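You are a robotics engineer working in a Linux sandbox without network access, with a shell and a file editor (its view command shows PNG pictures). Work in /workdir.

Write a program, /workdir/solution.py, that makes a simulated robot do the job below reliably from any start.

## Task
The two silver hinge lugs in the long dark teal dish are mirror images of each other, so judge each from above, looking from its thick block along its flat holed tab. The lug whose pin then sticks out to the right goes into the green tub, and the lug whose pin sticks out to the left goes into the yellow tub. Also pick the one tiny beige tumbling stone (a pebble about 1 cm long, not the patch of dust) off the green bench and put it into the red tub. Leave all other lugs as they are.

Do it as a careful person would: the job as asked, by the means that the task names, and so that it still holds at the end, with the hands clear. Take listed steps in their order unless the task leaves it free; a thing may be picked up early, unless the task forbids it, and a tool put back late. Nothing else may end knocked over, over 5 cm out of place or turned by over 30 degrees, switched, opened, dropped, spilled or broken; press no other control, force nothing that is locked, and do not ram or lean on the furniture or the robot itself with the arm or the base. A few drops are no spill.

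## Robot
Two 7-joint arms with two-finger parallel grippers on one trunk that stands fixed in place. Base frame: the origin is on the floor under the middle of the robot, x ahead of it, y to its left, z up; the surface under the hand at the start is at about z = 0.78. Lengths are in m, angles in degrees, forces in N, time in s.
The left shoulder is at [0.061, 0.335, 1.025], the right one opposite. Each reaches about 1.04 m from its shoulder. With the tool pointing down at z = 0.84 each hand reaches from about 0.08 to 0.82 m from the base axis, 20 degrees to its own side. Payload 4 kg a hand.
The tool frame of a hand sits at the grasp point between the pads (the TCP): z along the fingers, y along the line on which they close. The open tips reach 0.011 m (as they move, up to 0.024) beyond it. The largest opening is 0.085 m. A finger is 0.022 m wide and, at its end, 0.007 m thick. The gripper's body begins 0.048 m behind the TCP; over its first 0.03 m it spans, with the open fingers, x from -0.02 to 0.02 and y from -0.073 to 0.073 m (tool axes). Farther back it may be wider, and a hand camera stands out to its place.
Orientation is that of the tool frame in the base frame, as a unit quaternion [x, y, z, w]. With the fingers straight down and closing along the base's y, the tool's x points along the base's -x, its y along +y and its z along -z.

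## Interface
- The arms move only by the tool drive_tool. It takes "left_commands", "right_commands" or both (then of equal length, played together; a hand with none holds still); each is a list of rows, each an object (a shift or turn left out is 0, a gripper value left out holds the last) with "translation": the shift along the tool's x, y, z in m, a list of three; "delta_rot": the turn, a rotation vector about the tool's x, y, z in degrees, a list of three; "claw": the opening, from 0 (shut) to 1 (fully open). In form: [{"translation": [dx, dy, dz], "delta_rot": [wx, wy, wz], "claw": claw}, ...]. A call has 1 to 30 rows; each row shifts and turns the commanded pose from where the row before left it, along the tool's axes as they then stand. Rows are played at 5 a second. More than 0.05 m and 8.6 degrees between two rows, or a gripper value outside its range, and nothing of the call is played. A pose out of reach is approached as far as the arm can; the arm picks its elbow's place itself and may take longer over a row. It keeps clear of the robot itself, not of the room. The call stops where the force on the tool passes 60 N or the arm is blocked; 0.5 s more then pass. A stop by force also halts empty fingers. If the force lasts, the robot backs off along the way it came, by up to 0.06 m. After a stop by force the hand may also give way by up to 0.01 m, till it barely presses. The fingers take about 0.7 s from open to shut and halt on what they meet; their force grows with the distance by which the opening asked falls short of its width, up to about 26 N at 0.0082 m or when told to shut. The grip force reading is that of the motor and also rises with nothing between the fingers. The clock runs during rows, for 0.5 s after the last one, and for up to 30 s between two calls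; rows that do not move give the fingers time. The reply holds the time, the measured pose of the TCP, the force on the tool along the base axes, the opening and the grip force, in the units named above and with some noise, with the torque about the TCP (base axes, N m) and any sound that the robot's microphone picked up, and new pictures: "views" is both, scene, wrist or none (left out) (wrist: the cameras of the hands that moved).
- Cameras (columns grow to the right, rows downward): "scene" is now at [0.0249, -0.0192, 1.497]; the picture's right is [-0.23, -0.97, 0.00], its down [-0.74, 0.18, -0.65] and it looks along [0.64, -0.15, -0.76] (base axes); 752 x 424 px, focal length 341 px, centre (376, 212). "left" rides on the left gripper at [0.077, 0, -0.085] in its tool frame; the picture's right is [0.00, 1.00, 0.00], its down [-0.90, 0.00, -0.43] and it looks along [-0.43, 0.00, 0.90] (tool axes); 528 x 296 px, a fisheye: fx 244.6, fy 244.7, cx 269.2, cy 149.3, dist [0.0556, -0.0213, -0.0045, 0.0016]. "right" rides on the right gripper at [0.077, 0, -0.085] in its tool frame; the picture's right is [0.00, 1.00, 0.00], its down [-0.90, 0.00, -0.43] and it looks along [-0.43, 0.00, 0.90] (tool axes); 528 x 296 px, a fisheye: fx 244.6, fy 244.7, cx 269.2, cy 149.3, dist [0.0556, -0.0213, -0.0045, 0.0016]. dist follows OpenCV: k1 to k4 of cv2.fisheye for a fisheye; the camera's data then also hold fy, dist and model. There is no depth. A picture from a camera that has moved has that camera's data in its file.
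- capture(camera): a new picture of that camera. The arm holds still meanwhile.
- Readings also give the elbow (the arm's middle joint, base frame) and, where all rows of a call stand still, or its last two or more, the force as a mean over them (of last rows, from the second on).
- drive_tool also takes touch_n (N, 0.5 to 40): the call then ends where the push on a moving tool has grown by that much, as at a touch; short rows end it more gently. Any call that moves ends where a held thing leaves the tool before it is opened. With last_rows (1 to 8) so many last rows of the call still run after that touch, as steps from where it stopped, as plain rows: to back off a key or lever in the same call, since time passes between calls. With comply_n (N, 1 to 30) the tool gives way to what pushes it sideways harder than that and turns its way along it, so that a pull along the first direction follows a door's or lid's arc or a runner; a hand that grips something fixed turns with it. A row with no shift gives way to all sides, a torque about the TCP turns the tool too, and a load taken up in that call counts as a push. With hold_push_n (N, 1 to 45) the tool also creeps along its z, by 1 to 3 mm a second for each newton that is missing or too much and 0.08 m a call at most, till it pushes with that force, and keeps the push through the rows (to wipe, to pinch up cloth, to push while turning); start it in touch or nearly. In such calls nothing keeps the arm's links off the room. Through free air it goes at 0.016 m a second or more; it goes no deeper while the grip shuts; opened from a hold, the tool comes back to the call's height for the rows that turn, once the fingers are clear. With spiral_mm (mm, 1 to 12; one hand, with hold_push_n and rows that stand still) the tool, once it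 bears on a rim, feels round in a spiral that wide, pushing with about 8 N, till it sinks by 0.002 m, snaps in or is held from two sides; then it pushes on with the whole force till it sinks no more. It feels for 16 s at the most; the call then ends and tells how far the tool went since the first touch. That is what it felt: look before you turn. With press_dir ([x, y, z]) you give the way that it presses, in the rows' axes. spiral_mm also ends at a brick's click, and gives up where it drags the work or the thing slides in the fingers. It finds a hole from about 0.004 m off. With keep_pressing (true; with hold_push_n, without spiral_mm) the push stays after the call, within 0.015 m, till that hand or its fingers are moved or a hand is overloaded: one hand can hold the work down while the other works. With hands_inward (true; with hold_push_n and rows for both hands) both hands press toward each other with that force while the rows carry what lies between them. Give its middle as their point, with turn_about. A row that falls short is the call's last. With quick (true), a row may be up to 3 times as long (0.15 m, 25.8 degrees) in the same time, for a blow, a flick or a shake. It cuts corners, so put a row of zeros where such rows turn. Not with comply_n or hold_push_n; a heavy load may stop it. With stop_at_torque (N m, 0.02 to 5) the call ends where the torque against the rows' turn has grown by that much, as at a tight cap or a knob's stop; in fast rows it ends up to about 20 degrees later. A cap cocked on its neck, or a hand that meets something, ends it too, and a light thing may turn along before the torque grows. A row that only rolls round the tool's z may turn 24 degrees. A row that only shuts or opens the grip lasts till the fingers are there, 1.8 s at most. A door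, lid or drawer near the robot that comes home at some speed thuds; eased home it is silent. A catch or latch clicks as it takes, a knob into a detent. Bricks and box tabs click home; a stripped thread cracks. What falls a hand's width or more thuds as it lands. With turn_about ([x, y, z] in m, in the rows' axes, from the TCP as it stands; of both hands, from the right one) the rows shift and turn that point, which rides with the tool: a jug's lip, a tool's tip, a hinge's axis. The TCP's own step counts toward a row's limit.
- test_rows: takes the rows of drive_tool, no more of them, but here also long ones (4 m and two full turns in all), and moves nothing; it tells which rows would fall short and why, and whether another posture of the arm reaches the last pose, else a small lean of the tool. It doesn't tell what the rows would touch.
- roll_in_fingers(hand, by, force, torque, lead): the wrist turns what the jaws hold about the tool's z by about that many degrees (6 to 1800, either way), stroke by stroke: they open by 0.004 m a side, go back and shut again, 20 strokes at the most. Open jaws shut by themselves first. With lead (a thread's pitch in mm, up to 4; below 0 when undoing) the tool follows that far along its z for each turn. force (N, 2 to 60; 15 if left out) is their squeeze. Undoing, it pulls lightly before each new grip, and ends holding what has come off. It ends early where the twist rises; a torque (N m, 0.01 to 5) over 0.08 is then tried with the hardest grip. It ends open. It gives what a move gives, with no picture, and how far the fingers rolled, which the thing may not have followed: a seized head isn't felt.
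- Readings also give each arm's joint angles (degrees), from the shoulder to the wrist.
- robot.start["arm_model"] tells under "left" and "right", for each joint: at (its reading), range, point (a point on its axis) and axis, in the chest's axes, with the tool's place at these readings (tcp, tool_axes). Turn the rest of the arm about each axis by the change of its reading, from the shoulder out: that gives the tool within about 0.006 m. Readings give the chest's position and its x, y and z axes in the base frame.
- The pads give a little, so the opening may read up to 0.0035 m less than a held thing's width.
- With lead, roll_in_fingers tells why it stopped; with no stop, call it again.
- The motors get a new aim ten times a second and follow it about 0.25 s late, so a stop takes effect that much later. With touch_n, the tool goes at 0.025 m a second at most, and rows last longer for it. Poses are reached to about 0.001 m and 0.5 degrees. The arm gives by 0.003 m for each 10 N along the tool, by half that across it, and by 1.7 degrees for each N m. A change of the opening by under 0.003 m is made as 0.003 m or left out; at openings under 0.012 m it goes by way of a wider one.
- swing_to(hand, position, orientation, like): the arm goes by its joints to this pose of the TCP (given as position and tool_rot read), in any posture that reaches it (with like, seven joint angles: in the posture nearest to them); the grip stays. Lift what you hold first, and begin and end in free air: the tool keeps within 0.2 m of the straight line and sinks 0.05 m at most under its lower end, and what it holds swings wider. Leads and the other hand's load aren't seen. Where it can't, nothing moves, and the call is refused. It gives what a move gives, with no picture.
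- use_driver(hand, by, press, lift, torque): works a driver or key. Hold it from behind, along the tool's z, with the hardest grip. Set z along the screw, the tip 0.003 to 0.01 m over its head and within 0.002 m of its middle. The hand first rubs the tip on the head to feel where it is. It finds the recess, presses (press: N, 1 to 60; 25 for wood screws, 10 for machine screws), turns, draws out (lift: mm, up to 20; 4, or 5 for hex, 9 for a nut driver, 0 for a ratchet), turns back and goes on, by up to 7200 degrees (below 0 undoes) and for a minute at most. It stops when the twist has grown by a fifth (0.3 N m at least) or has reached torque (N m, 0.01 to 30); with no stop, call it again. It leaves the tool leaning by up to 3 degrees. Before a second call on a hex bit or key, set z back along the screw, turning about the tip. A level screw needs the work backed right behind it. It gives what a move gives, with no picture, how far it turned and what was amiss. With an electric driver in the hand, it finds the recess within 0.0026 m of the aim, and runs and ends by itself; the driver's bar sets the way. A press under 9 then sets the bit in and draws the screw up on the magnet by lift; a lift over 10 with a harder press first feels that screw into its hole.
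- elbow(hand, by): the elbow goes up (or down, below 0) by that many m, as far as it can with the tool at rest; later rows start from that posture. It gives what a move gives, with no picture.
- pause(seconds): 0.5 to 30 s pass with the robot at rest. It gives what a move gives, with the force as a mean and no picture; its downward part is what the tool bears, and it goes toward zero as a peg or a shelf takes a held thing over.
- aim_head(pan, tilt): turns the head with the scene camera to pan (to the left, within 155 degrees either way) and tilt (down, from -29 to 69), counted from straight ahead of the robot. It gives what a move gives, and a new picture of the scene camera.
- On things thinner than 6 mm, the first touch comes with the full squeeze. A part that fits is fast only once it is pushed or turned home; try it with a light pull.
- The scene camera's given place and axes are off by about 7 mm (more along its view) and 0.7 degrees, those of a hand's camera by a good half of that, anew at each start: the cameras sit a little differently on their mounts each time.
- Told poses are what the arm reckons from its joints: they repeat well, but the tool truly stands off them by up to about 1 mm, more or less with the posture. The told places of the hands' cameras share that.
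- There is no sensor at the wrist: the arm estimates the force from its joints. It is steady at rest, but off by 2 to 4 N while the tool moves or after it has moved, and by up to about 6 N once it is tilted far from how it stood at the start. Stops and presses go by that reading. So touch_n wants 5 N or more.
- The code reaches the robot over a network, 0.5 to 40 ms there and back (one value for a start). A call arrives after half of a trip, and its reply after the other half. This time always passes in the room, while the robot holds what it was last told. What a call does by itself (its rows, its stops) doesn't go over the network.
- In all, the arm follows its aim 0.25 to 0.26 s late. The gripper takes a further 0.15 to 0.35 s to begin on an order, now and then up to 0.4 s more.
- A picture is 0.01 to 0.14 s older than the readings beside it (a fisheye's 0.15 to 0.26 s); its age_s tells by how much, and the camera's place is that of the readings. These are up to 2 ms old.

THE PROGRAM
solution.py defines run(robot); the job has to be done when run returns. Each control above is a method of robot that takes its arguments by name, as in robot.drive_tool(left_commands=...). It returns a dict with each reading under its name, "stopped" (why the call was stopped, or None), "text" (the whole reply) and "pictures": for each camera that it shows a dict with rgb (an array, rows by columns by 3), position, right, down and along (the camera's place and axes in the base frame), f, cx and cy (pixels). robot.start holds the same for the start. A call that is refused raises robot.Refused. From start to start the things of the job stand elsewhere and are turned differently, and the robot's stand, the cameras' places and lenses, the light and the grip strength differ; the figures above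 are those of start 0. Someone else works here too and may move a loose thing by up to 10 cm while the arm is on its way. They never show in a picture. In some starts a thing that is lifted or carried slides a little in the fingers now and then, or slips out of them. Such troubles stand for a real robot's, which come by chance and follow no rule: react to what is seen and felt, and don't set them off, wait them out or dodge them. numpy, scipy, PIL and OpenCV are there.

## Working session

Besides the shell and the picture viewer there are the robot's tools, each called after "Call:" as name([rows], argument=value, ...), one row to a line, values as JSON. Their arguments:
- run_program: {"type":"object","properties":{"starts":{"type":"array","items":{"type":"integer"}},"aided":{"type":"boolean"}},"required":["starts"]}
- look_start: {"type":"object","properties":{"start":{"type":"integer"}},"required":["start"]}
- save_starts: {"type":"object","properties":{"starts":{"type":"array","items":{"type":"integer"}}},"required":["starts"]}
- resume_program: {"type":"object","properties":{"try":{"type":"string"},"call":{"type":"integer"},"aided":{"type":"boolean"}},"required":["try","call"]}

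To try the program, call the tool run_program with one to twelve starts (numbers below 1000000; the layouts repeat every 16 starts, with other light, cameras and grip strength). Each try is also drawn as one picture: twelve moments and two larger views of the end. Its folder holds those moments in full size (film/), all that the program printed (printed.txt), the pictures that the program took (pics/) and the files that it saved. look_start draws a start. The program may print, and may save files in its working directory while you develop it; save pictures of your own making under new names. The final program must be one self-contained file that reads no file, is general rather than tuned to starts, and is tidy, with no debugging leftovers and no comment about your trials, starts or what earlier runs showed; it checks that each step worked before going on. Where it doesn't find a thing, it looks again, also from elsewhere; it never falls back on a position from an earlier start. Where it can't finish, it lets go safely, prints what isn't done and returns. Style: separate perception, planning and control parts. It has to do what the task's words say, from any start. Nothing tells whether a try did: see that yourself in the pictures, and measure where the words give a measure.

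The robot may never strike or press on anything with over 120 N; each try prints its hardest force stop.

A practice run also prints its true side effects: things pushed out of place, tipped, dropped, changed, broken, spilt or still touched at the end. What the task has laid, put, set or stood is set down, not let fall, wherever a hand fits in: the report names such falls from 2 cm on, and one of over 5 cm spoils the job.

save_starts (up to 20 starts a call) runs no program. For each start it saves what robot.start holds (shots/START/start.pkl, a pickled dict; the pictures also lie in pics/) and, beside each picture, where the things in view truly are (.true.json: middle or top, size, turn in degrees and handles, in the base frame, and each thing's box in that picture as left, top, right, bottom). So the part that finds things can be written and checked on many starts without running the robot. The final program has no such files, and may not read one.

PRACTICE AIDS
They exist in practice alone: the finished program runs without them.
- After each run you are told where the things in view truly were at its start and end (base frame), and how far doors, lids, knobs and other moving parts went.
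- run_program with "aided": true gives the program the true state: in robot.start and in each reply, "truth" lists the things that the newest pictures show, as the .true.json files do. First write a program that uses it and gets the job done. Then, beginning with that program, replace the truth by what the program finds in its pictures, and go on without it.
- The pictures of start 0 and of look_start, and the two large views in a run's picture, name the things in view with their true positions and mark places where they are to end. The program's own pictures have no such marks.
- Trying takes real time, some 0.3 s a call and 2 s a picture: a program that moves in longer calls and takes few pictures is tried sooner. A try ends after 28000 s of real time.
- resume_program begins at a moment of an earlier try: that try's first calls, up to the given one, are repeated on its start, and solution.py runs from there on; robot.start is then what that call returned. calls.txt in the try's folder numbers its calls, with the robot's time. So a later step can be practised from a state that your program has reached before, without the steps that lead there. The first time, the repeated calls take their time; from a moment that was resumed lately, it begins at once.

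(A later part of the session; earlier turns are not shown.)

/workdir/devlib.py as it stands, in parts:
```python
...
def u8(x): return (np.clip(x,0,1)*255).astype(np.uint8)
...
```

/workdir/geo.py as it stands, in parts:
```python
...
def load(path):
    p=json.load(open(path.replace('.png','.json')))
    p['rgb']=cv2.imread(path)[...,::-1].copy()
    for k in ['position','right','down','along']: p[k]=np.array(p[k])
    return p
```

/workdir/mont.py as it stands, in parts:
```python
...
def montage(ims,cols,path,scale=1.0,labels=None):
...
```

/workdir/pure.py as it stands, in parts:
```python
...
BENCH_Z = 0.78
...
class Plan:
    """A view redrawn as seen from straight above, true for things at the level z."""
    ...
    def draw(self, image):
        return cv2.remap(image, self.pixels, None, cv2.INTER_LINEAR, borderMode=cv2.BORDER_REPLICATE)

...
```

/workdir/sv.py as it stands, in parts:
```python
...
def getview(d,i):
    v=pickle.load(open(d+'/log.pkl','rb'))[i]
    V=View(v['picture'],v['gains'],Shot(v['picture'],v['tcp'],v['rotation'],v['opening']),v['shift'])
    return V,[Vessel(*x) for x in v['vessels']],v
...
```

```bash
cd /workdir && cat src/d_plan.py src/e_control.py
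```

```text
# ======================================================================================
# Planning
# ======================================================================================

SHOULDERS = {"left": np.array([0.061, 0.335, 1.025]), "right": np.array([0.061, -0.335, 1.025])}
WRIST_BEHIND_TCP, WRIST_REACH = 0.31, 0.70
CAMERA_MOUNT = np.array([0.077, 0.0, -0.085])
CAMERA_SOLID = [(-0.055, 0.098, -0.035, 0.035, -0.084), (-0.055, 0.098, -0.035, 0.035, -0.090)]
FINGERS_DOWN = Rotation.from_quat([0, 1, 0, 0])
CARRY_Z = BENCH_Z + 0.105       # a TCP this high takes the tips and their load over all rims and heaps
SURVEY_Z = BENCH_Z + 0.21
PARKING = {"left": np.array([0.42, 0.42, 1.05]), "right": np.array([0.42, -0.42, 1.05])}
LEAST_CLEARANCE = 0.002
RELEASE_GAP = 0.011
SHIFT, SHIFT_HEIGHT = 0.032, 0.028      # how far a vessel is drawn aside, and how high the tips then are


def lean_rotation(lean):
    return Rotation.from_rotvec(np.radians([lean[1], -lean[0], 0]))


@dataclass(frozen=True, eq=False)
class Pose:
    """A place of the TCP with the fingers down, turned by a yaw and then leant along a level vector."""
    point: np.ndarray
    yaw: float
    lean: np.ndarray = field(default_factory=lambda: np.zeros(2))

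    @classmethod
    def from_reading(cls, point, rotation, near_yaw):
        pointing = rotation.apply([0, 0, 1])
        slope = max(np.linalg.norm(pointing[:2]), 1e-9)
        lean = pointing[:2] / slope * np.degrees(np.arctan2(slope, -pointing[2]))
        yaw = np.degrees((lean_rotation(lean).inv() * rotation * FINGERS_DOWN.inv()).as_rotvec()[2])
        return cls(np.asarray(point, float), near_yaw + wrapped(yaw - near_yaw), lean)

    @cached_property
    def rotation(self):
        return lean_rotation(self.lean) * Rotation.from_euler("z", self.yaw, degrees=True) * FINGERS_DOWN

    def place(self, tool_points):
        return self.point + self.rotation.apply(tool_points)

    def raised(self, by):
        return replace(self, point=self.point + (0, 0, by))

    def clear(self):
        """The same pose, lifted to the carrying height if it is lower."""
        return self.raised(max(0.0, CARRY_Z - self.point[2]))

    def toward(self, other, share):
        return Pose(self.point + share * (other.point - self.point), self.yaw + share * (other.yaw - self.yaw),
                    self.lean + share * (other.lean - self.lean))

    def gap(self, other):
        """The distance to another pose, and a bound on the turn to it."""
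        return (np.linalg.norm(other.point - self.point),
                abs(other.yaw - self.yaw) + np.linalg.norm(other.lean - self.lean))


@dataclass(frozen=True)
class Reach:
    """Where a hand can get to, and how far its last joint lets it turn from its present yaw."""
    hand: str
    yaw: float
    least_yaw: float
    most_yaw: float

    def allows(self, pose):
        wrist = pose.clear().place([0, 0, -WRIST_BEHIND_TCP])
        return np.linalg.norm(wrist - SHOULDERS[self.hand]) < WRIST_REACH

    def yaws(self, yaw, period):
        """The yaws in range that differ from this one by whole periods."""
        return np.arange(self.least_yaw + (yaw - self.least_yaw) % period, self.most_yaw, period)

    def turn_cost(self, yaw):
        """Best are small turns that leave the camera on the robot's side and the joint off its ends."""
        spare = min(yaw - self.least_yaw, self.most_yaw - yaw)
        return (abs(yaw - self.yaw) + abs(wrapped(yaw))) / 250 + 0.5 * float(ramp(spare, 45, 10))

    def leant(self, xy, pose_for):
        """The pose with the least outward lean that is in reach, or None."""
        outward = xy - SHOULDERS[self.hand][:2]
        poses = (pose_for(lean * outward / np.linalg.norm(outward)) for lean in range(0, 40, 3))
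        return next(filter(self.allows, poses), None)


@lru_cache(maxsize=None)
def gripper_points(opening):
    solids = gripper_solids(opening) + [CAMERA_SOLID]
    return np.concatenate([surface_points(solid, 0.005) for solid in solids])


class Obstacles:
    """The room left for the gripper around a place, between vessel walls and loose parts."""
    CELL, HALF_SIZE, TOP = 0.002, 0.16, 0.09

    def __init__(self, centre, vessels, clutter):
        self.corner = at_height(centre - self.HALF_SIZE, BENCH_Z)
        count = round(2 * self.HALF_SIZE / self.CELL) + 1
        xy = self.corner[:2] + self.CELL * np.moveaxis(np.indices((count, count)), 0, -1)
        cells = np.round((clutter - self.corner[:2]) / self.CELL).astype(int)
        heaped = np.zeros((count, count), np.uint8)
        heaped[tuple(cells[np.all((cells >= 0) & (cells < count), axis=1)].T)] = 1
        heaped = cv2.morphologyEx(cv2.dilate(heaped, disc(1)), cv2.MORPH_CLOSE, disc(3))
        heights = heaped * np.minimum(0.02 + 0.6 * ndimage.distance_transform_edt(heaped, self.CELL), 0.055)
        heights = np.max([heights] + [vessel.wall_height(xy) for vessel in vessels], axis=0)
        free = np.arange(0, self.TOP, self.CELL) >= heights[..., None]
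        self.gaps = ndimage.distance_transform_edt(free, self.CELL) if not free.all() else free * self.TOP

    def clearance(self, pose, opening):
        cells = np.round((pose.place(gripper_points(round(opening, 3))) - self.corner) / self.CELL).astype(int)
        return self.gaps[tuple(np.clip(cells, 0, np.subtract(self.gaps.shape, 1)).T)].min()


@dataclass(frozen=True)
class Hold:
    """A way to take a part: where and along which line the pads close, and what they should meet."""
    centre: np.ndarray
    closing_yaw: float
    opening: float
    touch_z: float              # the level on which the open finger tips come to rest
    widths: tuple               # the least and the most opening of a good grip
    cost: float


@dataclass(frozen=True)
class Grasp:
    """A pose in which the open hand touches down around a part."""
    pose: Pose
    opening: float
    widths: tuple
    cost: float


def holds_for(part):
    """Across its short side, or else at a slant; an upright lug is best held by the faces of its block."""
    turns = sorted(range(-75, 91, 15), key=abs)
    if part.kind == "stone":
        centre = at_height(part.xy, part.z + 0.003)
        return [Hold(centre, part.yaw + 90 + turn, opening, part.z, (0.003, 0.013), abs(turn) / 90 + cost)
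                for opening, cost in ((0.022, 0.0), (0.016, 0.7)) for turn in turns]
    holds = []
    if part.pin:
        holds.append(Hold(at_height(part.xy, part.z + 0.006), part.yaw, 0.022, part.z + TAB_HEIGHT,
                          (0.007, 0.014), 0.0))
    for (spare, cost), turn in product(((0.012, 2.0), (0.006, 5.0)), turns):
        span = min(np.abs(unit(turn)) @ (part.width, part.length), part.length + 0.002)
        holds.append(Hold(at_height(part.middle, part.z + 0.006), part.yaw + 90 + turn, span + spare, part.z,
                          (0.002, span + 0.004), cost + abs(turn) / 30))
    return holds


def resting_pose(centre, touch_z, opening, yaw, lean, slide=0.0):
    """The pose with a pad's lowest corner at touch_z and the centre between the pads.

    Also returns how deep behind the finger tips the centre then lies.
    """
    pose = Pose(np.zeros(3), yaw, lean)
    tip, outer = tip_reach(opening), opening / 2 + PAD_THICKNESS
    corners = [(x, y, tip) for x in (-PAD_HALF_WIDTH, PAD_HALF_WIDTH) for y in (-outer, outer)]
    tcp_z = touch_z - pose.place(corners)[:, 2].min()
    sideways, pointing = pose.place([(slide, 0, 0), (0, 0, 1)])
    along = (centre[2] - tcp_z - sideways[2]) / pointing[2]
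    return replace(pose, point=centre - sideways - along * pointing), tip - along


def cheapest_first(options):
    """The options of some (cost, option) pairs, in order of cost."""
    return [option for _, option in sorted(options, key=lambda pair: pair[0])]


def crowding_cost(clearance):
    return 8 * float(ramp(clearance, 0.013, LEAST_CLEARANCE)) ** 2


def plan_grasps(reach, part, obstacles):
    """The ways to take a part that keep the gripper clear of other things, the best first."""
    leans = [(0, 0)] + [(in_plane, across) for in_plane in range(-28, 29, 7) for across in (-16, -8, 0, 8, 16)
                        if in_plane or across]
    slides = (0.0, -0.004, 0.004, -0.0075, 0.0075)
    grasps = []
    for hold in holds_for(part):
        for yaw, lean, slide in product(reach.yaws(hold.closing_yaw + 90, 180), leans, slides):
            cost = hold.cost + reach.turn_cost(yaw) + abs(lean[0]) / 14 + abs(lean[1]) / 6 + abs(slide) / 0.008
            if len(grasps) > 20 and cost > min(grasp.cost for grasp in grasps) + 2:
                continue
            pose, depth = resting_pose(hold.centre, hold.touch_z, hold.opening, yaw,
                                       turned(np.array(lean, float), yaw), slide)
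            if depth < 0.0 or not reach.allows(pose):
                continue
            clearance = obstacles.clearance(pose, hold.opening)
            if clearance > LEAST_CLEARANCE:
                cost += crowding_cost(clearance) + 2 * float(ramp(depth, 0.003, 0.0))
                grasps.append(Grasp(pose, hold.opening, hold.widths, cost))
    return sorted(grasps, key=lambda grasp: grasp.cost)


def plan_set_downs(reach, xy, floor_z, held_width, obstacles):
    """The poses that set a held part down near a place, with room to open; the best first."""
    opening = held_width + RELEASE_GAP
    set_downs = []
    for offset, yaw in product(product((0.0, -0.015, 0.015), repeat=2), reach.yaws(reach.yaw, 15)):
        centre = at_height(xy + offset, floor_z + 0.004)
        pose = reach.leant(xy, lambda lean: resting_pose(centre, floor_z, opening, yaw, lean)[0])
        clearance = obstacles.clearance(pose, opening) if pose else 0.0
        if clearance > 2 * LEAST_CLEARANCE:
            cost = (crowding_cost(clearance - 0.008) + reach.turn_cost(yaw) + np.linalg.norm(offset) / 0.03
                    + np.linalg.norm(pose.lean) / 20)
            set_downs.append((cost, pose))
    return cheapest_first(set_downs)


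def plan_shifts(reach, xy, vessels, others):
    """Strokes (vessel, from, to) inside a vessel that draw it away from a part by its wall; the best first."""
    tip_z, steps = BENCH_Z + SHIFT_HEIGHT, np.arange(0, 0.13, 0.001)

    def pose_at(place):
        return reach.leant(place, lambda lean: resting_pose(at_height(place, tip_z), tip_z, 0.0, reach.yaw, lean)[0])

    shifts = []
    for vessel, turn in product(vessels, (0, 90, 180, 270)):
        direction = unit(vessel.yaw + turn)
        moved = replace(vessel, xy=vessel.xy + SHIFT * direction)
        gain = min(moved.outside(xy), 0.04) - vessel.outside(xy)
        if vessel.holds(xy) or gain < 0.012 or np.sum(moved.outside(others, 0.0) < 0) > 20:
            continue
        to_wall = steps[np.argmax(vessel.wall_height(vessel.xy + steps[:, None] * direction) > SHIFT_HEIGHT)]
        stroke = pose_at(vessel.xy), pose_at(moved.xy + (to_wall - PAD_HALF_WIDTH) * direction)
        if all(stroke):
            shifts.append((vessel.outside(xy) - gain, (moved, *stroke)))
    return cheapest_first(shifts)


def hiding_cost(camera, xy, vessels):
    """How much vessel walls hide a place on the bench from a camera."""
    cost = 0.0
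    for vessel in vessels:
        at_rim = xy + (camera[:2] - xy) * vessel.shape.height / (camera[2] - BENCH_Z)
        cost += 3 * float(ramp(vessel.outside(at_rim) * (-1 if vessel.holds(xy) else 1), 0.018, 0.0))
    return cost


def plan_looks(reach, xy, z, wanted_yaw, vessels):
    """Poses at a height from which the hand's camera sees a place past these vessels, the best first."""
    offsets = np.array([(0.025, 0.0), (0.06, 0.0), (0.025, 0.09), (0.025, -0.09)])
    looks = []
    for yaw, offset in product(reach.yaws(wanted_yaw, 15), offsets):
        def aimed(lean):
            pose = Pose(at_height(xy + turned(offset, yaw), BENCH_Z), yaw, lean)
            pointing = pose.rotation.apply([0, 0, 1])
            return replace(pose, point=pose.point + pointing * (z - BENCH_Z) / pointing[2])

        pose = reach.leant(xy, aimed)
        if pose:
            cost = abs(wrapped(yaw - wanted_yaw)) / 100 + reach.turn_cost(yaw) + 10 * np.linalg.norm(offset)
            looks.append((cost + hiding_cost(pose.place(CAMERA_MOUNT), xy, vessels), pose))
    return cheapest_first(looks)


def hand_for(xy):
    return "left" if xy[1] > 0 else "right"


def vantages_around(xy, turn=0.0):
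    """Surveys (hand, place, yaw) over a place and then from four sides, which show what lies under a rim."""
    sides = [(xy + 0.13 * unit(turn + side), wrapped(turn + side + 90, 180)) for side in (90, -90, 0, 180)]
    return [(hand_for(xy), place, yaw) for place, yaw in [(xy, 0.0)] + sides]


def vantages_over_bench(first):
    """Surveys (hand, place, yaw) that together cover the bench in reach, the nearest to a place first."""
    places = [np.array(xy) for xy in product((0.58, 0.74), np.arange(-0.54, 0.55, 0.18))]
    places.sort(key=lambda xy: (hand_for(xy) != hand_for(first), np.linalg.norm(xy - first)))
    return [(hand_for(xy), xy, 0.0) for xy in places]
# ======================================================================================
# Control
# ======================================================================================

ROWS_PER_SECOND, ROWS_PER_CALL, TURN_PER_ROW = 5, 30, 7.0
TRAVEL_SPEED, CARRY_SPEED, LOWERING_SPEED, FEELING_SPEED = 0.2, 0.1, 0.025, 0.005
IDLE_OPENING = 0.022
EMPTY_WIDTH = 0.0015
STILL_ROW = {"translation": [0.0, 0.0, 0.0]}


class Setback(Exception):
    """A step did not work; it may be tried again after a new look."""


class Dropped(Setback):
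    """The held part has left the fingers."""


def rows_between(start, goal, count):
    """Equal rows that take the tool from one pose to another."""
    poses = [start.toward(goal, share) for share in np.linspace(0, 1, count + 1)]
    return [{"translation": before.rotation.inv().apply(after.point - before.point).tolist(),
             "delta_rot": np.degrees((before.rotation.inv() * after.rotation).as_rotvec()).tolist()}
            for before, after in zip(poses, poses[1:])]


class Arm:
    """One arm with its gripper and camera."""

    def __init__(self, robot, hand):
        self.robot, self.hand = robot, hand
        self.holding = False
        self.pose = Pose(np.zeros(3), 0.0)
        self.read(robot.start)
        model = robot.start["arm_model"][hand]
        self.wrist_range = np.array(model["range"][-1])
        self.wrist_sense = -np.sign(np.dot(model["axis"][-1], model["tool_axes"][2]))

    def read(self, reply):
        rotation = Rotation.from_quat(reply[f"{self.hand}_tool_rot"])
        self.pose = Pose.from_reading(reply[f"{self.hand}_position"], rotation, self.pose.yaw)
        self.opening = reply[f"{self.hand}_gripper_width"]
        self.wrist_angle = reply[f"{self.hand}_joint angles"][-1]

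    @property
    def reach(self):
        least, most = sorted(self.pose.yaw + self.wrist_sense * (self.wrist_range - self.wrist_angle))
        return Reach(self.hand, self.pose.yaw, least - 10, most + 10)

    def shot(self, reply=None):
        picture = (reply or self.robot.capture(camera=self.hand))["pictures"][self.hand]
        return Shot(picture, self.pose.point, self.pose.rotation.as_matrix(), self.opening)

    def drive(self, rows, **options):
        """Play rows; returns why they were stopped, if they were."""
        try:
            reply = self.robot.drive_tool(**{f"{self.hand}_commands": rows}, **options)
        except self.robot.Refused as refusal:
            raise Setback(f"the {self.hand} arm refused a move: {refusal}") from refusal
        self.read(reply)
        if self.holding and (self.opening < EMPTY_WIDTH or "left the tool" in (reply["stopped"] or "")):
            self.holding = False
            raise Dropped("it slipped out of the fingers")
        return reply["stopped"]

    def can_follow(self, route):
        rows = []
        for start, goal in zip([self.pose] + route, route):
            rows += rows_between(start, goal, 1 + int(start.gap(goal)[1] / 40))
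        return "fall short" not in self.robot.test_rows(**{f"{self.hand}_commands": rows})["text"]

    def move(self, goal, speed, touch=None):
        """Go straight to a pose. With a touch force, end at a touch instead and return True."""
        for _ in range(8):
            distance, turn = self.pose.gap(goal)
            count = int(np.ceil(max(distance / speed * ROWS_PER_SECOND, turn / TURN_PER_ROW, 1)))
            rows = rows_between(self.pose, goal, count)[:ROWS_PER_CALL - 2]
            stopped = self.drive(rows, touch_n=touch) if touch else self.drive(rows + [STILL_ROW] * 2)
            if stopped and touch:
                return True
            if stopped:
                raise Setback(f"the {self.hand} arm was stopped: {stopped}")
            distance, turn = self.pose.gap(goal)
            if distance < 0.0015 and turn < 1.5:
                return False
            if count == 1:
                break
        if distance > 0.005 or turn > 4:
            raise Setback(f"the {self.hand} arm did not get to its goal")
        return False

    def rise(self):
        if self.pose.point[2] < CARRY_Z - 0.005:
            self.move(self.pose.clear(), CARRY_SPEED)

    def travel(self, goal):
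        """Go to a pose in free air, over whatever stands on the bench."""
        self.rise()
        self.move(goal, CARRY_SPEED if self.holding else TRAVEL_SPEED)

    def choose(self, options, route_of, what):
        """The first of some options whose route the arm can follow."""
        for option in islice(options, 40):
            if self.can_follow(route_of(option)):
                return option
        raise Setback(f"the {self.hand} hand has no clear way {what}")

    def feel_down(self, expected, margin):
        """Sink till something is met near the expected pose; returns how far above it that was."""
        self.move(expected.raised(margin), LOWERING_SPEED, touch=9)
        height = np.inf
        for _ in range(4):
            if not self.move(expected.raised(-0.007), FEELING_SPEED, touch=5):
                raise Setback("the hand felt no floor where it should be")
            before, height = height, self.pose.point[2] - expected.point[2]
            if height < 0.0015 or abs(height - before) < 0.001:
                break
            self.move(self.pose.raised(0.004), LOWERING_SPEED)
        return height

    def set_opening(self, opening):
        self.holding = False
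        if abs(opening - self.opening) > 0.002:
            self.drive([{"claw": min(opening / FULL_OPENING, 1.0)}])

    def pick(self, grasp):
        self.set_opening(grasp.opening)
        self.travel(grasp.pose.clear())
        if self.feel_down(grasp.pose, 0.006) > 0.004:
            raise Setback("a finger met something on the way down")
        self.move(self.pose.raised(0.001 + tip_reach(0.01) - tip_reach(grasp.opening)), LOWERING_SPEED)
        self.set_opening(0.0)
        least, most = grasp.widths
        if not least < self.opening < most:
            width = self.opening
            self.set_opening(grasp.opening)
            raise Setback(f"the fingers shut to {width * 1000:.0f} mm, which is no good grip")
        self.holding = True
        self.rise()

    def put(self, pose):
        self.travel(pose.clear())
        if self.feel_down(pose, 0.012) > 0.02:
            raise Setback("the hand met something well above the floor")
        self.release()

    def release(self):
        self.move(self.pose.raised(0.0005), LOWERING_SPEED)
        self.set_opening(self.opening + RELEASE_GAP)
        self.rise()

    def put_below(self):
        """Set the held part down on whatever lies under the hand."""
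        self.move(self.pose.raised(BENCH_Z - self.pose.point[2]), LOWERING_SPEED, touch=6)
        self.release()

    def stroke(self, start, end):
        """Go down to a pose with shut fingers and push gently across to another."""
        self.set_opening(0.0)
        self.travel(start.clear())
        if not self.move(start, LOWERING_SPEED, touch=9):
            self.move(end, LOWERING_SPEED, touch=9)
        self.rise()
```

```bash
cd /workdir && cat src/f_job.py; cat x_drop.py 2>/dev/null || cat src/x_drop.py
```

```text
# ======================================================================================
# The job
# ======================================================================================

ATTEMPTS = 8


@dataclass(eq=False)
class Errand:
    """One part and the tub it belongs in."""
    label: str
    tub: str
    pin: str = None             # the side of a lug's pin; None for the stone
    xy: np.ndarray = None       # where the part was last seen, set down or lost
    handled: bool = False       # the fingers have been at it, so it may lie any way up
    done: bool = False

    def distance(self, part):
        return np.inf if self.xy is None else np.linalg.norm(part.xy - self.xy)


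class Job:
    def __init__(self, robot):
        self.arms = {hand: Arm(robot, hand) for hand in SHOULDERS}
        self.arm = self.arms["right"]
        shots = {hand: arm.shot(robot.start) for hand, arm in self.arms.items()}
        self.cameras = {hand: HandCamera(shot) for hand, shot in shots.items()}
        scene = robot.start["pictures"]["scene"]
        self.bench = Bench([View(scene, white_balance(scene))]
                           + [self.cameras[hand].view(shot) for hand, shot in shots.items()])
        self.lugs = [Errand("the lug with its pin to the right", "green tub", "right"),
                     Errand("the lug with its pin to the left", "yellow tub", "left")]
        self.errands = self.lugs + [Errand("the stone", "red tub")]
        self.shifted = set()    # the names of the vessels that have been drawn aside, which is done only once

    # ---- moving and looking

    def park(self, arm):
        if np.linalg.norm(arm.pose.point - PARKING[arm.hand]) > 0.05:
            arm.rise()
            reach = arm.reach
            poses = [Pose(PARKING[arm.hand], yaw) for yaw in sorted(reach.yaws(0, 15), key=reach.turn_cost)]
            arm.travel(arm.choose(poses, lambda pose: [pose], "to its resting place"))

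    def use(self, hand):
        """Work with this hand from now on, with the other out of its way."""
        self.arm = self.arms[hand]
        for arm in self.arms.values():
            if arm is not self.arm:
                self.park(arm)

    def view(self, xy):
        """A view from where the hand is, and the vessels that it shows around a place."""
        arm, camera = self.arm, self.cameras[self.arm.hand]
        if not (camera.calibrated or arm.holding):
            arm.set_opening(FULL_OPENING)
            camera.calibrate(arm.shot())
        if not arm.holding:
            arm.set_opening(IDLE_OPENING)
        view = camera.view(arm.shot())
        return view, self.bench.note_vessels(view, xy)

    def look(self, xy, z, yaw=0.0, past=()):
        arm = self.arm
        arm.rise()
        poses = plan_looks(arm.reach, xy, z, yaw, past)
        arm.travel(arm.choose(poses, lambda pose: [pose], "to look there"))
        return self.view(xy)

    def survey(self, vantages):
        """The place, the view and the vessels seen, for each vantage that a hand can get to."""
        for hand, xy, yaw in vantages:
            if not self.arm.holding:
                self.use(hand)
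            try:
                yield (xy, *self.look(xy, SURVEY_Z, yaw))
            except Dropped:
                raise
            except Setback:
                continue

    # ---- finding

    def locate_vessel(self, name):
        """Find a vessel from above; returns the view that shows it, and its middle."""
        known = self.bench.by_name.get(name)
        first = known.xy if known else np.array([0.6, 0.0])
        for xy, view, seen in self.survey((vantages_around(first) if known else []) + vantages_over_bench(first)):
            vessel = seen.get(name) or self.bench.note_vessel(view, name, xy, 0.25)
            if vessel and np.linalg.norm(vessel.xy - xy) > 0.04:
                _, view, seen = next(self.survey(vantages_around(vessel.xy)), (xy, view, seen))
                vessel = seen.get(name)
            if vessel and vessel.fit > 0.65:
                return view, vessel.xy
        raise Setback(f"the {name} was not found")

    def twin_among(self, twin, lugs):
        """Which of these lugs is that of the other errand, if any."""
        if twin.done:
            alike = [lug for lug in lugs if self.bench.by_name[twin.tub].holds(lug.xy)]
        else:
            alike = [lug for lug in lugs if twin.distance(lug) < 0.012
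                     or (lug.pin == twin.pin and self.bench.by_name["dish"].holds(lug.xy))]
        return min(alike, key=twin.distance, default=None)

    def sightings(self, errand, view, xy, radius):
        """What in a view may be the errand's part, the likeliest first."""
        if errand.pin is None:
            return find_stones(view, xy, radius, self.bench.vessels)
        lugs = find_lugs(view, xy, radius, self.bench.vessels)
        twin = next(other for other in self.lugs if other is not errand)
        twin_lug, dish = self.twin_among(twin, lugs), self.bench.by_name["dish"]
        if not errand.handled:
            if twin_lug and not twin.handled:
                twin.xy = twin_lug.xy
            judged = [lug for lug in lugs if lug.pin == errand.pin and dish.outside(lug.xy) < 0.07]
            if judged or not twin.done:
                return sorted(judged, key=lambda lug: dish.outside(lug.xy))
            lugs = [lug for lug in lugs if dish.holds(lug.xy)]
        lugs = [lug for lug in lugs if lug is not twin_lug and not self.bench.is_other(lug)]
        lugs.sort(key=lambda lug: (lug.pin != errand.pin, errand.distance(lug)))
        return [lug if lug.pin == errand.pin and lug.score > 0.85 else replace(lug, pin=None) for lug in lugs]

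    def search(self, errand, attempt):
        """Sightings of the errand's part in views around its last place, from other sides at each attempt."""
        first = errand.xy if errand.xy is not None else self.bench.by_name["dish" if errand.pin else errand.tub].xy
        vantages = vantages_around(first, 35 * attempt) + ([] if errand.pin else vantages_over_bench(first))
        for xy, view, _ in self.survey(vantages):
            centre, radius = (first, 0.2) if errand.pin else (xy, 0.38)
            yield from self.sightings(errand, view, centre, radius)

    def obstacles(self, view, part):
        clutter = find_clutter(view, part.xy, 0.12, self.bench.vessels)
        clutter = clutter[np.linalg.norm(clutter - part.middle, axis=1) > part.length / 2 + 0.007]
        return Obstacles(part.xy, self.bench.vessels, clutter)

    def close_in(self, errand, part):
        """Look at a sighting from close by till it stays put; returns the part and a grasp, each if any."""
        yaw = self.arm.pose.yaw
        for looks_left in reversed(range(5)):
            view, _ = self.look(part.xy, CARRY_Z, yaw, self.bench.vessels)
            before, part = part, next(iter(self.sightings(errand, view, part.xy, 0.1)), None)
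            if part is None:
                return None, None
            errand.xy = part.xy
            grasps = plan_grasps(self.arm.reach, part, self.obstacles(view, part))
            if not grasps:
                return part, None
            grasp = self.arm.choose(grasps, lambda grasp: [grasp.pose.clear(), grasp.pose], "to the part")
            yaw = grasp.pose.yaw
            if np.linalg.norm(part.xy - before.xy) < 0.004 and (abs(yaw - self.arm.pose.yaw) < 50 or looks_left < 3):
                return part, grasp
        raise Setback("it did not stay in one place")

    def lies_in_tub(self, errand):
        """Whether the part is seen in its tub, from close by or else from higher up."""
        for z, turn in ((CARRY_Z, 0), (SURVEY_Z, 0), (CARRY_Z, 60), (CARRY_Z, -60)):
            view, _ = self.look(self.bench.by_name[errand.tub].xy, z, self.arm.pose.yaw + turn)
            tub = self.bench.by_name[errand.tub]
            if any(tub.holds(part.xy) for part in self.sightings(errand, view, tub.xy, 0.08)):
                return True
        return False

    # ---- handling

    def prepare(self, errand):
        """See where the part is to come from and go to, and what else lies there."""
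        for name in (errand.tub, "dish") if errand.pin else (errand.tub,):
            self.bench.note_others(*self.locate_vessel(name))

    def uncover(self, part):
        """Make room for the fingers by drawing a vessel a little away from the part."""
        vessels = [vessel for vessel in self.bench.vessels if vessel.name not in self.shifted]
        shifts = plan_shifts(self.arm.reach, part.xy, vessels, self.bench.others)
        moved, start, end = self.arm.choose(shifts, lambda shift: [shift[1].clear(), *shift[1:]], "to the part")
        self.shifted.add(moved.name)
        self.arm.stroke(start, end)
        self.bench.by_name[moved.name] = replace(moved, doubt=SHIFT)
        raise Setback(f"it lay too close to the {moved.name}, which was drawn aside")

    def take(self, errand, attempt):
        """Pick the part up, unless it has fallen into a corner of its own tub."""
        for sighting in self.search(errand, attempt):
            self.use(hand_for((sighting.xy + self.bench.by_name[errand.tub].xy) / 2))
            part, grasp = self.close_in(errand, sighting)
            if part is None:
                continue
            if grasp:
                errand.handled = True
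                self.arm.pick(grasp)
            elif not self.bench.by_name[errand.tub].holds(part.xy):
                self.uncover(part)
            return
        raise Setback("it was not found")

    def set_down_at(self, xy):
        arm, vessels = self.arm, self.bench.vessels
        obstacles = Obstacles(xy, vessels, self.bench.others)
        set_downs = plan_set_downs(arm.reach, xy, floor_under(xy, vessels), arm.opening, obstacles)
        return arm.choose(set_downs, lambda pose: [pose.clear(), pose], "down")

    def bring(self, errand):
        """Carry the held part over its tub, see that the tub is still there, and set the part down."""
        for _ in range(5):
            xy = self.bench.by_name[errand.tub].xy
            self.arm.travel(self.set_down_at(xy).clear())
            seen = self.view(xy)[1].get(errand.tub)
            if seen is None or seen.fit < 0.6:
                self.locate_vessel(errand.tub)
            elif np.linalg.norm(seen.xy - xy) < 0.012:
                set_down = self.set_down_at(self.bench.by_name[errand.tub].xy)
                self.arm.put(set_down)
                errand.xy = set_down.point[:2]
                return
        raise Setback(f"the {errand.tub} did not stay in one place")

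    def deliver(self, errand):
        for attempt in range(ATTEMPTS):
            try:
                if not errand.handled:
                    self.prepare(errand)
                if not self.arm.holding:
                    self.take(errand, attempt)
                if self.arm.holding:
                    self.bring(errand)
                errand.done = self.lies_in_tub(errand)
                if errand.done:
                    return
                raise Setback(f"it is not seen in the {errand.tub}")
            except Setback as setback:
                print(f"{errand.label}: {setback}")
                if isinstance(setback, Dropped):
                    errand.xy = self.arm.pose.point[:2]

    def let_go(self, errand):
        """Set a part that is still held down where it was taken, or else right under the hand."""
        with suppress(Setback):
            if self.arm.holding:
                self.arm.put(self.set_down_at(errand.xy))
        with suppress(Setback):
            if self.arm.holding:
                self.arm.put_below()

    def run(self):
        for errand in self.errands:
            if not self.arm.holding:
                self.deliver(errand)
                self.let_go(errand)
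        for arm in self.arms.values():
            try:
                self.park(arm)
            except Setback as setback:
                print(setback)
        for errand in self.errands:
            print(f"{'Done' if errand.done else 'NOT DONE'}: {errand.label} into the {errand.tub}")


def run(robot):
    Job(robot).run()
import random as _rnd
_st = {'k': None, 'n': 0, 'seen': set()}
_take = Job.take
def _take2(self, errand, a):
    _st['k'] = None
    if errand.label not in _st['seen']: _st['seen'].add(errand.label); _st['k'] = _rnd.SystemRandom().randint(1, 10)
    return _take(self, errand, a)
Job.take = _take2
_drive = Arm.drive
def _drive2(self, rows, **o):
    moving = [r for r in rows if 'delta_rot' in r]
    if self.holding and _st['k'] is not None and not o and len(moving) > 2:
        if _st['k'] < len(moving):
            k = _st['k']; _st['k'] = None
            rows = [dict(r) for r in moving[:k + 3]]; rows[k]['claw'] = 0.3
            self.holding = False; _drive(self, rows); _w('FORCED DROP', k); self.holding = True
            return _drive(self, [{'claw': 0.0}])
        _st['k'] -= len(moving)
    return _drive(self, rows, **o)
Arm.drive = _drive2
```

```bash
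cd /workdir && cat ed.py ev.py sv.py mm.py lg.py harness.py devlib.py wh.py; ls runs | tail -30
```

```text
def sub(f,a,b):
    s=open(f).read(); assert s.count(a)==1,(f,a,s.count(a)); open(f,'w').write(s.replace(a,b))
def between(f,a,b,new):
    s=open(f).read(); i=s.index(a); j=s.index(b,i) if b else len(s); open(f,'w').write(s[:i]+new+s[j:])
import sys,re,pickle,glob,numpy as np
sys.path.insert(0,'/workdir')
from devlib import *
for d in sorted(sum([glob.glob(f'runs/{a}*') for a in sys.argv[1:]],[])):
    L=pickle.load(open(d+'/log.pkl','rb'));txt=open(d+'/out.txt').read()
    o=d[5:]+f' v{len(L)} cal '+' '.join(re.findall(r'calib .*\] (\S+)',txt))
    o+=' felt '+' '.join('%.1f'%(float(x)*1e3) for x in re.findall(r'felt (\S+)\n',txt))
    o+=' clear '+' '.join('%d'%(float(x)*1e3) for x in re.findall(r'plan_grasps.*clear (\S+)',txt))
    o+=' tests %d'%txt.count('  test ')
    if L[0]['truth']:
        first={};last={};verr={};ok={}
        for i,v in enumerate(L):
            T=v['truth']
            for t in T:
                n=t['name']
                if n in N.values() or 'stone' in n: first.setdefault(n,t);last[n]=t
            for name,xy,yaw,fit,doubt in v['vessels']:
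                t=[t for t in T if t['name']==N[name]]
                if t and np.linalg.norm(xy-v['xy'])<0.14: verr[name]=max(verr.get(name,(0,0)),(round(np.linalg.norm(xy-t[0]['centre'][:2])*1e3),round(abs(wrapped(yaw-t[0]['yaw'],180)))))
            for part,tub in (('hinge lug','green tub'),('mirrored hinge lug','yellow tub'),('tumbling stone','red tub')):
                tb=last.get(N[tub])
                for t in T:
                    if tb and t['name']==part and t['centre'][2]<0.80 and Vessel(tub,np.array(tb['centre'][:2]),tb['yaw']).holds(np.array(t['centre'][:2])): ok[tub[0]]=t['tilt']
        o+=f' in {ok} verr '+' '.join(f'{k[0]}{a}/{b}' for k,(a,b) in verr.items())
        o+=' stone0 %s'%(np.round(np.array(first['tumbling stone']['centre'][:2])-first['scrap tub']['centre'][:2],3) if 'tumbling stone' in first else None)
        for n in N.values():
            if n in first and np.linalg.norm(np.subtract(first[n]['centre'],last[n]['centre']))>0.002: o+=f' MOVED {n} {first[n]["centre"]}->{last[n]["centre"]}'
    print(o)
    for l in re.findall(r'PRINT (?!Done)(.*)',txt): print('     ',l)
    if 'Traceback' in txt: print(txt[txt.index('Traceback'):])
import sys,pickle
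sys.path.insert(0,'/workdir')
from devlib import *
def getview(d,i):
    v=pickle.load(open(d+'/log.pkl','rb'))[i]
    V=View(v['picture'],v['gains'],Shot(v['picture'],v['tcp'],v['rotation'],v['opening']),v['shift'])
    return V,[Vessel(*x) for x in v['vessels']],v
if __name__=='__main__':
    ims=[];lab=[]
    for a in sys.argv[1:]:
        d,i=a.split(':')
        for k in i.split(','):
            V,_,_=getview('runs/'+d,int(k));ims.append(u8(V.rgb**0.8));lab.append(f'{d}:{k}')
    montage(ims,3 if len(ims)>4 else 2,'/tmp/o.png',labels=lab)
from sv import *
ims=[];lab=[]
for a in sys.argv[1:]:
    d,idx,x,y=a.split(':')
    for i in idx.split(','):
        V,ves,v=getview('runs/'+d,int(i));c=np.array([float(x),float(y)])
        P=Plan(V,c,0.07,BENCH_Z+0.008,0.0007);m=metal_map(P);rgb=P.draw(V.rgb)
        ims+=[u8(rgb),u8(np.dstack([m>0.5,m,m]))];lab+=[a[3:11]+':'+i,'']
        print(d,i,[(l.xy.round(3),round(l.length*1e3),round(l.width*1e3),round(l.score,2),l.pin) for l in find_lugs(V,c,0.04,ves)])
montage(ims,6,'/tmp/o.png',labels=lab)
import sys,glob
from sv import *
import devlib
old=devlib.metal_map
def mk(mode):
    def f(plan):
        m=old(plan);v=plan.view
        if mode==1: return m*(1-plan.draw(np.max([v.coloured(n) for n in VESSEL_SHAPES],axis=0)))
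        if mode==2: return m*(1-plan.draw(np.maximum(v.coloured('dish'),ramp(v.hsv[...,1],0.3,0.45))))
        return m
    return f
res={}
for d in sorted(sum([glob.glob(f'runs/{a}*') for a in sys.argv[1:]],[])):
    if d.endswith('010_start41'): continue
    L=pickle.load(open(d+'/log.pkl','rb'));done=set()
    for i,v in enumerate(L):
        T=[t for t in v['truth'] if 'hinge lug' in t['name'] and t['centre'][2]<0.80 and np.linalg.norm(np.array(t['centre'][:2])-v['xy'])<0.13]
        heap=[t for t in v['truth'] if t['name']=='scrap tub']
        ves=[Vessel(*x) for x in v['vessels']];red=[x for x in ves if x.name=='red tub'][0]
        T=[t for t in T if t['centre'][1]<red.xy[1]-0.26]
        key=(tuple(v['tcp'].round(2)),tuple(map(lambda t:tuple(t['centre']),T)))
        if not T or key in done: continue
        done.add(key)
        V=View(v['picture'],v['gains'],Shot(v['picture'],v['tcp'],v['rotation'],v['opening']),v['shift'])
        for mode in (0,1,2):
            devlib.metal_map=mk(mode)
            F=find_lugs(V,v['xy'],0.15,ves)
            for t in T:
                c=np.array(t['centre'][:2]);where=next((x.name for x in ves if x.holds(c)),'bench')
                f=[l for l in F if np.linalg.norm(l.xy-c)<0.016]
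                res.setdefault((where,t['tilt']<10,v['tcp'][2]>0.95,mode),[]).append((len(f)>0,bool(f and f[0].pin),f[0].length*1e3 if f else np.nan,f[0].width*1e3 if f else np.nan))
for k in sorted(res):
    A=np.array(res[k],float);print(k,len(A),'found %.2f pin %.2f len %.1f wid %.1f'%tuple(np.nanmean(A,axis=0)))


# ---------------- dev harness ----------------
import pickle as _pk, builtins as _b, traceback as _tb, time as _tm
_out = open('out.txt', 'w')
_log = []
def _w(*a): _b.print(*a, file=_out, flush=True)
def print(*a): _w('PRINT', *a); _b.print(*a)
class _Spy:
    def __init__(s, r): s._r = r; s.start = r.start; s.Refused = r.Refused
    def __getattr__(s, n):
        f = getattr(s._r, n)
        def g(**k):
            r = f(**k)
            h = 'left' if 'left_commands' in k else 'right'
            if n == 'drive_tool':
                _w('  drive', h[0], len(k[h + '_commands']), k.get('touch_n'), 't', r['time_s'], r[h + '_position'], 'w', r[h + '_gripper_width'], 'F', r[h + '_wrist_force'], 'j7', r[h + '_joint angles'][6], (r['stopped'] or '')[:75], r.get('sound') or '')
            elif n == 'test_rows':
                if 'every row' not in r['text']: _w('  test', r['text'][:150])
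            elif n == 'capture': s.last = r
            return r
        return g
def _wrap(owner, name, show):
    f = getattr(owner, name) if owner else globals()[name]
    def g(*a, **k):
        r = f(*a, **k); show(r, *a); return r
    if owner: setattr(owner, name, g)
    else: globals()[name] = g
def _P(p): return '%s (%.4f %.4f %.3f) yaw %.0f %.0fx%.0f s%.2f %s' % (p.kind, *p.xy, p.z, p.yaw, p.length * 1e3, p.width * 1e3, p.score, p.pin)
def _showview(r, job, xy):
    v, seen = r; T = job.arm.robot.last.get('truth')
    _log.append(dict(hand=job.arm.hand, picture=v.picture, tcp=v.shot.tcp, rotation=v.shot.rotation, opening=v.shot.opening, shift=v.shift, gains=job.cameras[job.arm.hand].gains, xy=xy, truth=T, vessels=[(x.name, x.xy, x.yaw, x.fit, x.doubt) for x in job.bench.vessels]))
    _w('VIEW', len(_log) - 1, np.round(xy, 3), 'yaw %.0f lean %.0f' % (job.arm.pose.yaw, np.linalg.norm(job.arm.pose.lean)), ' | '.join('%s (%.3f %.3f) %.0f f%.2f d%.0f' % (n[:3], *s.xy, s.yaw, s.fit, s.doubt * 1e3) for n, s in seen.items() if s))
_wrap(Job, 'view', _showview)
for _n in ('find_lugs', 'find_stones'): _wrap(None, _n, lambda r, *a: _w('   found', ' | '.join(map(_P, r))))
_wrap(None, 'plan_grasps', lambda r, *a: _w('   plan_grasps', len(r), *(['best', r[0].pose.point.round(4), 'yaw %.0f' % r[0].pose.yaw, r[0].pose.lean.round(0), 'open %.3f cost %.2f clear %.3f' % (r[0].opening, r[0].cost, a[-1].clearance(r[0].pose, r[0].opening))] if r else [])))
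_wrap(None, 'plan_set_downs', lambda r, *a: _w('   plan_set_downs', len(r), *(['best', r[0].point.round(4), 'yaw %.0f' % r[0].yaw, r[0].lean.round(0)] if r else [])))
_wrap(None, 'plan_shifts', lambda r, *a: _w('   plan_shifts', [(m.name, m.xy.round(3), s.point.round(3), e.point.round(3)) for m, s, e in r]))
_wrap(Arm, 'feel_down', lambda r, *a: _w('   felt %.4f' % r))
_wrap(None, 'calibrate_mount', lambda r, *a: _w('   calib', (r[0] * 1e3).round(1), round(r[1], 2)))
#EXTRA
_run = run
def run(robot):
    try: _run(_Spy(robot))
    except BaseException: _w(_tb.format_exc()); raise
    finally: _pk.dump(_log, open('log.pkl', 'wb'))
import pickle,json,glob,sys
exec(''.join(open(f).read() for f in sorted(glob.glob('/workdir/src/[a-z]_*.py'))))
from mont import montage
N={'dish':'dark teal weighing dish','green tub':'good tub','yellow tub':'mirror tub','red tub':'scrap tub'}
AX=np.array([[0,1,0],[-0.9031,0,-0.4294],[-0.4294,0,0.9031]]);MT=np.array([0.077,0,-0.0845])
def picshot(p,w):
    R=camera_axes(p).T@AX
    return Shot(p,np.array(p['position'])-R@MT,R,w)
def u8(x): return (np.clip(x,0,1)*255).astype(np.uint8)
W={'dish_closed':0,'dish_open':0.085,'lug':0.04,'lug_low':0.04,'lifted':0.028,'tub':0.028,'released':0.04,'survey_closed':0,'survey_open':0.085,'s1':0,'s2':0,'stone':0.022,'gripped':0.028,'down':0.028}
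def old_views(run):
    L=pickle.load(open(run+'/log.pkl','rb'));out=[]
    for h in ['right','left']:
        g=white_balance(L[0]['pictures'][h])
        S=[(r,picshot(r['pictures'][h],W[r['tag']])) for r in L[1:] if h in r['pictures']]
        m,c=calibrate_mount([s for r,s in S if r['tag'].endswith('open')][0]);m,c0=(m0:=m,calibrate_mount(mkshot(L[0],h)))[1];print(h,np.round((m0-MT)*1000,1),round(c,2),np.round((m-MT)*1000,1),round(c0,2))
        out+=[(r['tag'],View(s.picture,g,s,m),r['truth']) for r,s in S]
    return out
def mkshot(r,h): return Shot(r['pictures'][h],np.array(r[h+'_position']),Rotation.from_quat(r[h+'_tool_rot']).as_matrix(),r[h+'_gripper_width'])
import sys,pickle,numpy as np
for a in sys.argv[1:]:
    d,name=a.split(':');L=pickle.load(open('runs/'+d+'/log.pkl','rb'));last=None;o=[]
    name={'m':'mirrored hinge lug','s':'tumbling stone','h':'hinge lug'}[name]
    for i,v in enumerate(L):
        for t in v['truth']:
            if t['name']==name and (name[0]=='t' or t['centre'][1]<-0.1) and (last is None or np.linalg.norm(np.subtract(t['centre'],last))>0.002):
                last=t['centre'];o.append(f"{i}:{last} tilt{t['tilt']}")
    print(a,' '.join(o[:8]))
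007_start5
008_start0
009_start17
009_start18
009_start19
009_start20
009_start21
009_start22
009_start24
009_start25
009_start27
009_start29
009_start30
009_start31
010_start32
010_start35
010_start36
010_start39
010_start41
010_start42
010_start44
010_start46
015_start32
015_start35
015_start36
015_start39
015_start41
015_start42
015_start46
015_start47
```

```bash
cd /workdir && python ev.py 015 2>&1 | cut -c1-220 | grep -v "^      " ; for r in runs/015*; do python wh.py $(basename $r):m | cut -c1-260; done
```

```text
015_start32 v58 cal 0.58 0.31 felt -0.3 -0.5 4.9 -0.3 0.0 0.2 1.0 clear 12 13 13 16 18 17 18 14 15 10 tests 47 in {'g': 0, 'y': 143, 'r': 61} verr g30/87 d5/0 y7/2 r5/0 stone0 [0.031 0.152]
015_start35 v103 cal 0.27 0.38 felt 0.1 0.3 -0.4 -0.3 0.5 clear 12 9 15 15 11 20 50 13 13 12 12 14 44 48 48 12 13 52 11 13 13 13 13 51 13 13 13 8 3 9 13 18 12 tests 0 in {'y': 143, 'r': 61} verr g6/0 d3/0 y7/0 r5/0 stone
015_start36 v32 cal 0.63 0.84 0.75 felt -0.3 -3.3 2.1 -0.2 -0.4 10.2 0.2 0.3 0.8 clear 12 4 13 6 18 12 tests 1 in {'g': 0, 'y': 143, 'r': 61} verr g7/1 d3/0 y7/0 r4/0 stone0 [0.103 0.055] MOVED dark teal weighing dish [0
015_start39 v26 cal 0.4 0.35 felt -0.1 0.0 -0.6 -0.4 0.1 5.7 0.0 0.2 0.2 clear 12 18 13 4 6 31 14 tests 0 in {'g': 0, 'y': 90, 'r': 117} verr g3/0 d3/1 y5/0 r4/0 stone0 [0.095 0.134] MOVED dark teal weighing dish [0.61, 
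015_start41 v33 cal 0.56 0.31 felt 0.1 0.2 0.0 7.1 0.0 0.0 0.6 clear 13 14 14 13 14 tests 0 in {'y': 0, 'r': 61} verr g3/0 d5/1 y10/1 r4/0 stone0 [0.136 0.252]
015_start42 v33 cal 0.3 0.29 felt -1.0 -2.8 -0.4 -1.1 -1.4 -1.2 -0.9 -1.2 -1.3 0.2 0.0 0.0 0.5 clear 13 11 13 13 10 7 7 8 11 20 20 tests 1 in {'g': 0, 'y': 0, 'r': 61} verr g5/0 d5/0 y6/2 r5/0 stone0 [0.103 0.212] MOVED 
015_start46 v34 cal 0.31 0.25 felt -0.6 -1.5 1.3 -0.3 -0.3 7.0 0.1 clear 12 5 9 7 16 16 tests 4 in {'g': 0, 'y': 0} verr g4/1 d3/0 y6/1 r3/0 stone0 [0.112 0.123]
015_start47 v23 cal 0.3 0.27 felt -0.1 0.0 6.0 0.1 0.1 3.9 -0.1 -0.1 0.1 clear 12 7 13 14 13 23 tests 0 in {'g': 0, 'y': 0, 'r': 117} verr g5/1 d4/0 y3/1 r5/1 stone0 [0.121 0.143]
015_start32:m 0:[0.615, -0.38, 0.792] tilt0 12:[0.812, -0.369, 0.786] tilt143
015_start35:m 0:[0.615, -0.28, 0.792] tilt0 49:[0.717, -0.322, 0.786] tilt143
015_start36:m 0:[0.565, -0.33, 0.792] tilt0 12:[0.615, -0.323, 0.821] tilt56 19:[0.618, -0.328, 0.782] tilt143 23:[0.725, -0.305, 0.854] tilt150 24:[0.728, -0.299, 0.786] tilt143
015_start39:m 0:[0.615, -0.28, 0.792] tilt0 6:[0.584, -0.279, 0.792] tilt0 14:[0.628, -0.332, 0.79] tilt90 17:[0.734, -0.389, 0.867] tilt89 18:[0.736, -0.392, 0.794] tilt90
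015_start41:m 0:[0.565, -0.28, 0.792] tilt0 22:[0.563, -0.277, 0.792] tilt0 24:[0.72, -0.268, 0.862] tilt1 25:[0.717, -0.268, 0.792] tilt0
015_start42:m 0:[0.615, -0.33, 0.792] tilt0 12:[0.614, -0.352, 0.792] tilt0 14:[0.62, -0.344, 0.792] tilt0 16:[0.623, -0.341, 0.792] tilt0 18:[0.626, -0.331, 0.792] tilt0 20:[0.77, -0.369, 0.869] tilt13 21:[0.779, -0.374, 0.792] tilt0 23:[0.771, -0.37, 0.868] 
015_start46:m 0:[0.615, -0.33, 0.792] tilt0 12:[0.607, -0.337, 0.792] tilt0 14:[0.77, -0.317, 0.865] tilt6 15:[0.769, -0.317, 0.792] tilt0
015_start47:m 0:[0.615, -0.33, 0.792] tilt0 12:[0.607, -0.322, 0.792] tilt0 14:[0.801, -0.416, 0.864] tilt12 15:[0.806, -0.415, 0.792] tilt0
```

```bash
cd /workdir && cat > /tmp/a.py <<'E'
import sys
sys.path.insert(0,'/workdir')
from sv import *
ims=[];lab=[]
for d,lo,hi in (('015_start32',12,30),('015_start35',49,60),('015_start36',24,27),('015_start39',18,20),('015_start46',15,17)):
    L=pickle.load(open('runs/'+d+'/log.pkl','rb'));n=0
    for i in range(lo,min(hi,len(L))):
        t=[t for t in L[i]['truth'] if t['name']=='mirrored hinge lug']
        if not t or np.linalg.norm(np.array(t[0]['centre'][:2])-L[i]['xy'])>0.08: continue
        V,ves,v=getview('runs/'+d,i)
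        P=Plan(V,np.array(t[0]['centre'][:2]),0.05,BENCH_Z+0.008,0.0005)
        ims.append(u8(P.draw(V.rgb)));lab.append(f'{d[-2:]}:{i} z{v["tcp"][2]:.2f}');n+=1
        if n>=5:break
montage(ims,6,'/tmp/o.png',labels=lab)
E
python /tmp/a.py
```

```text
(no output)
```

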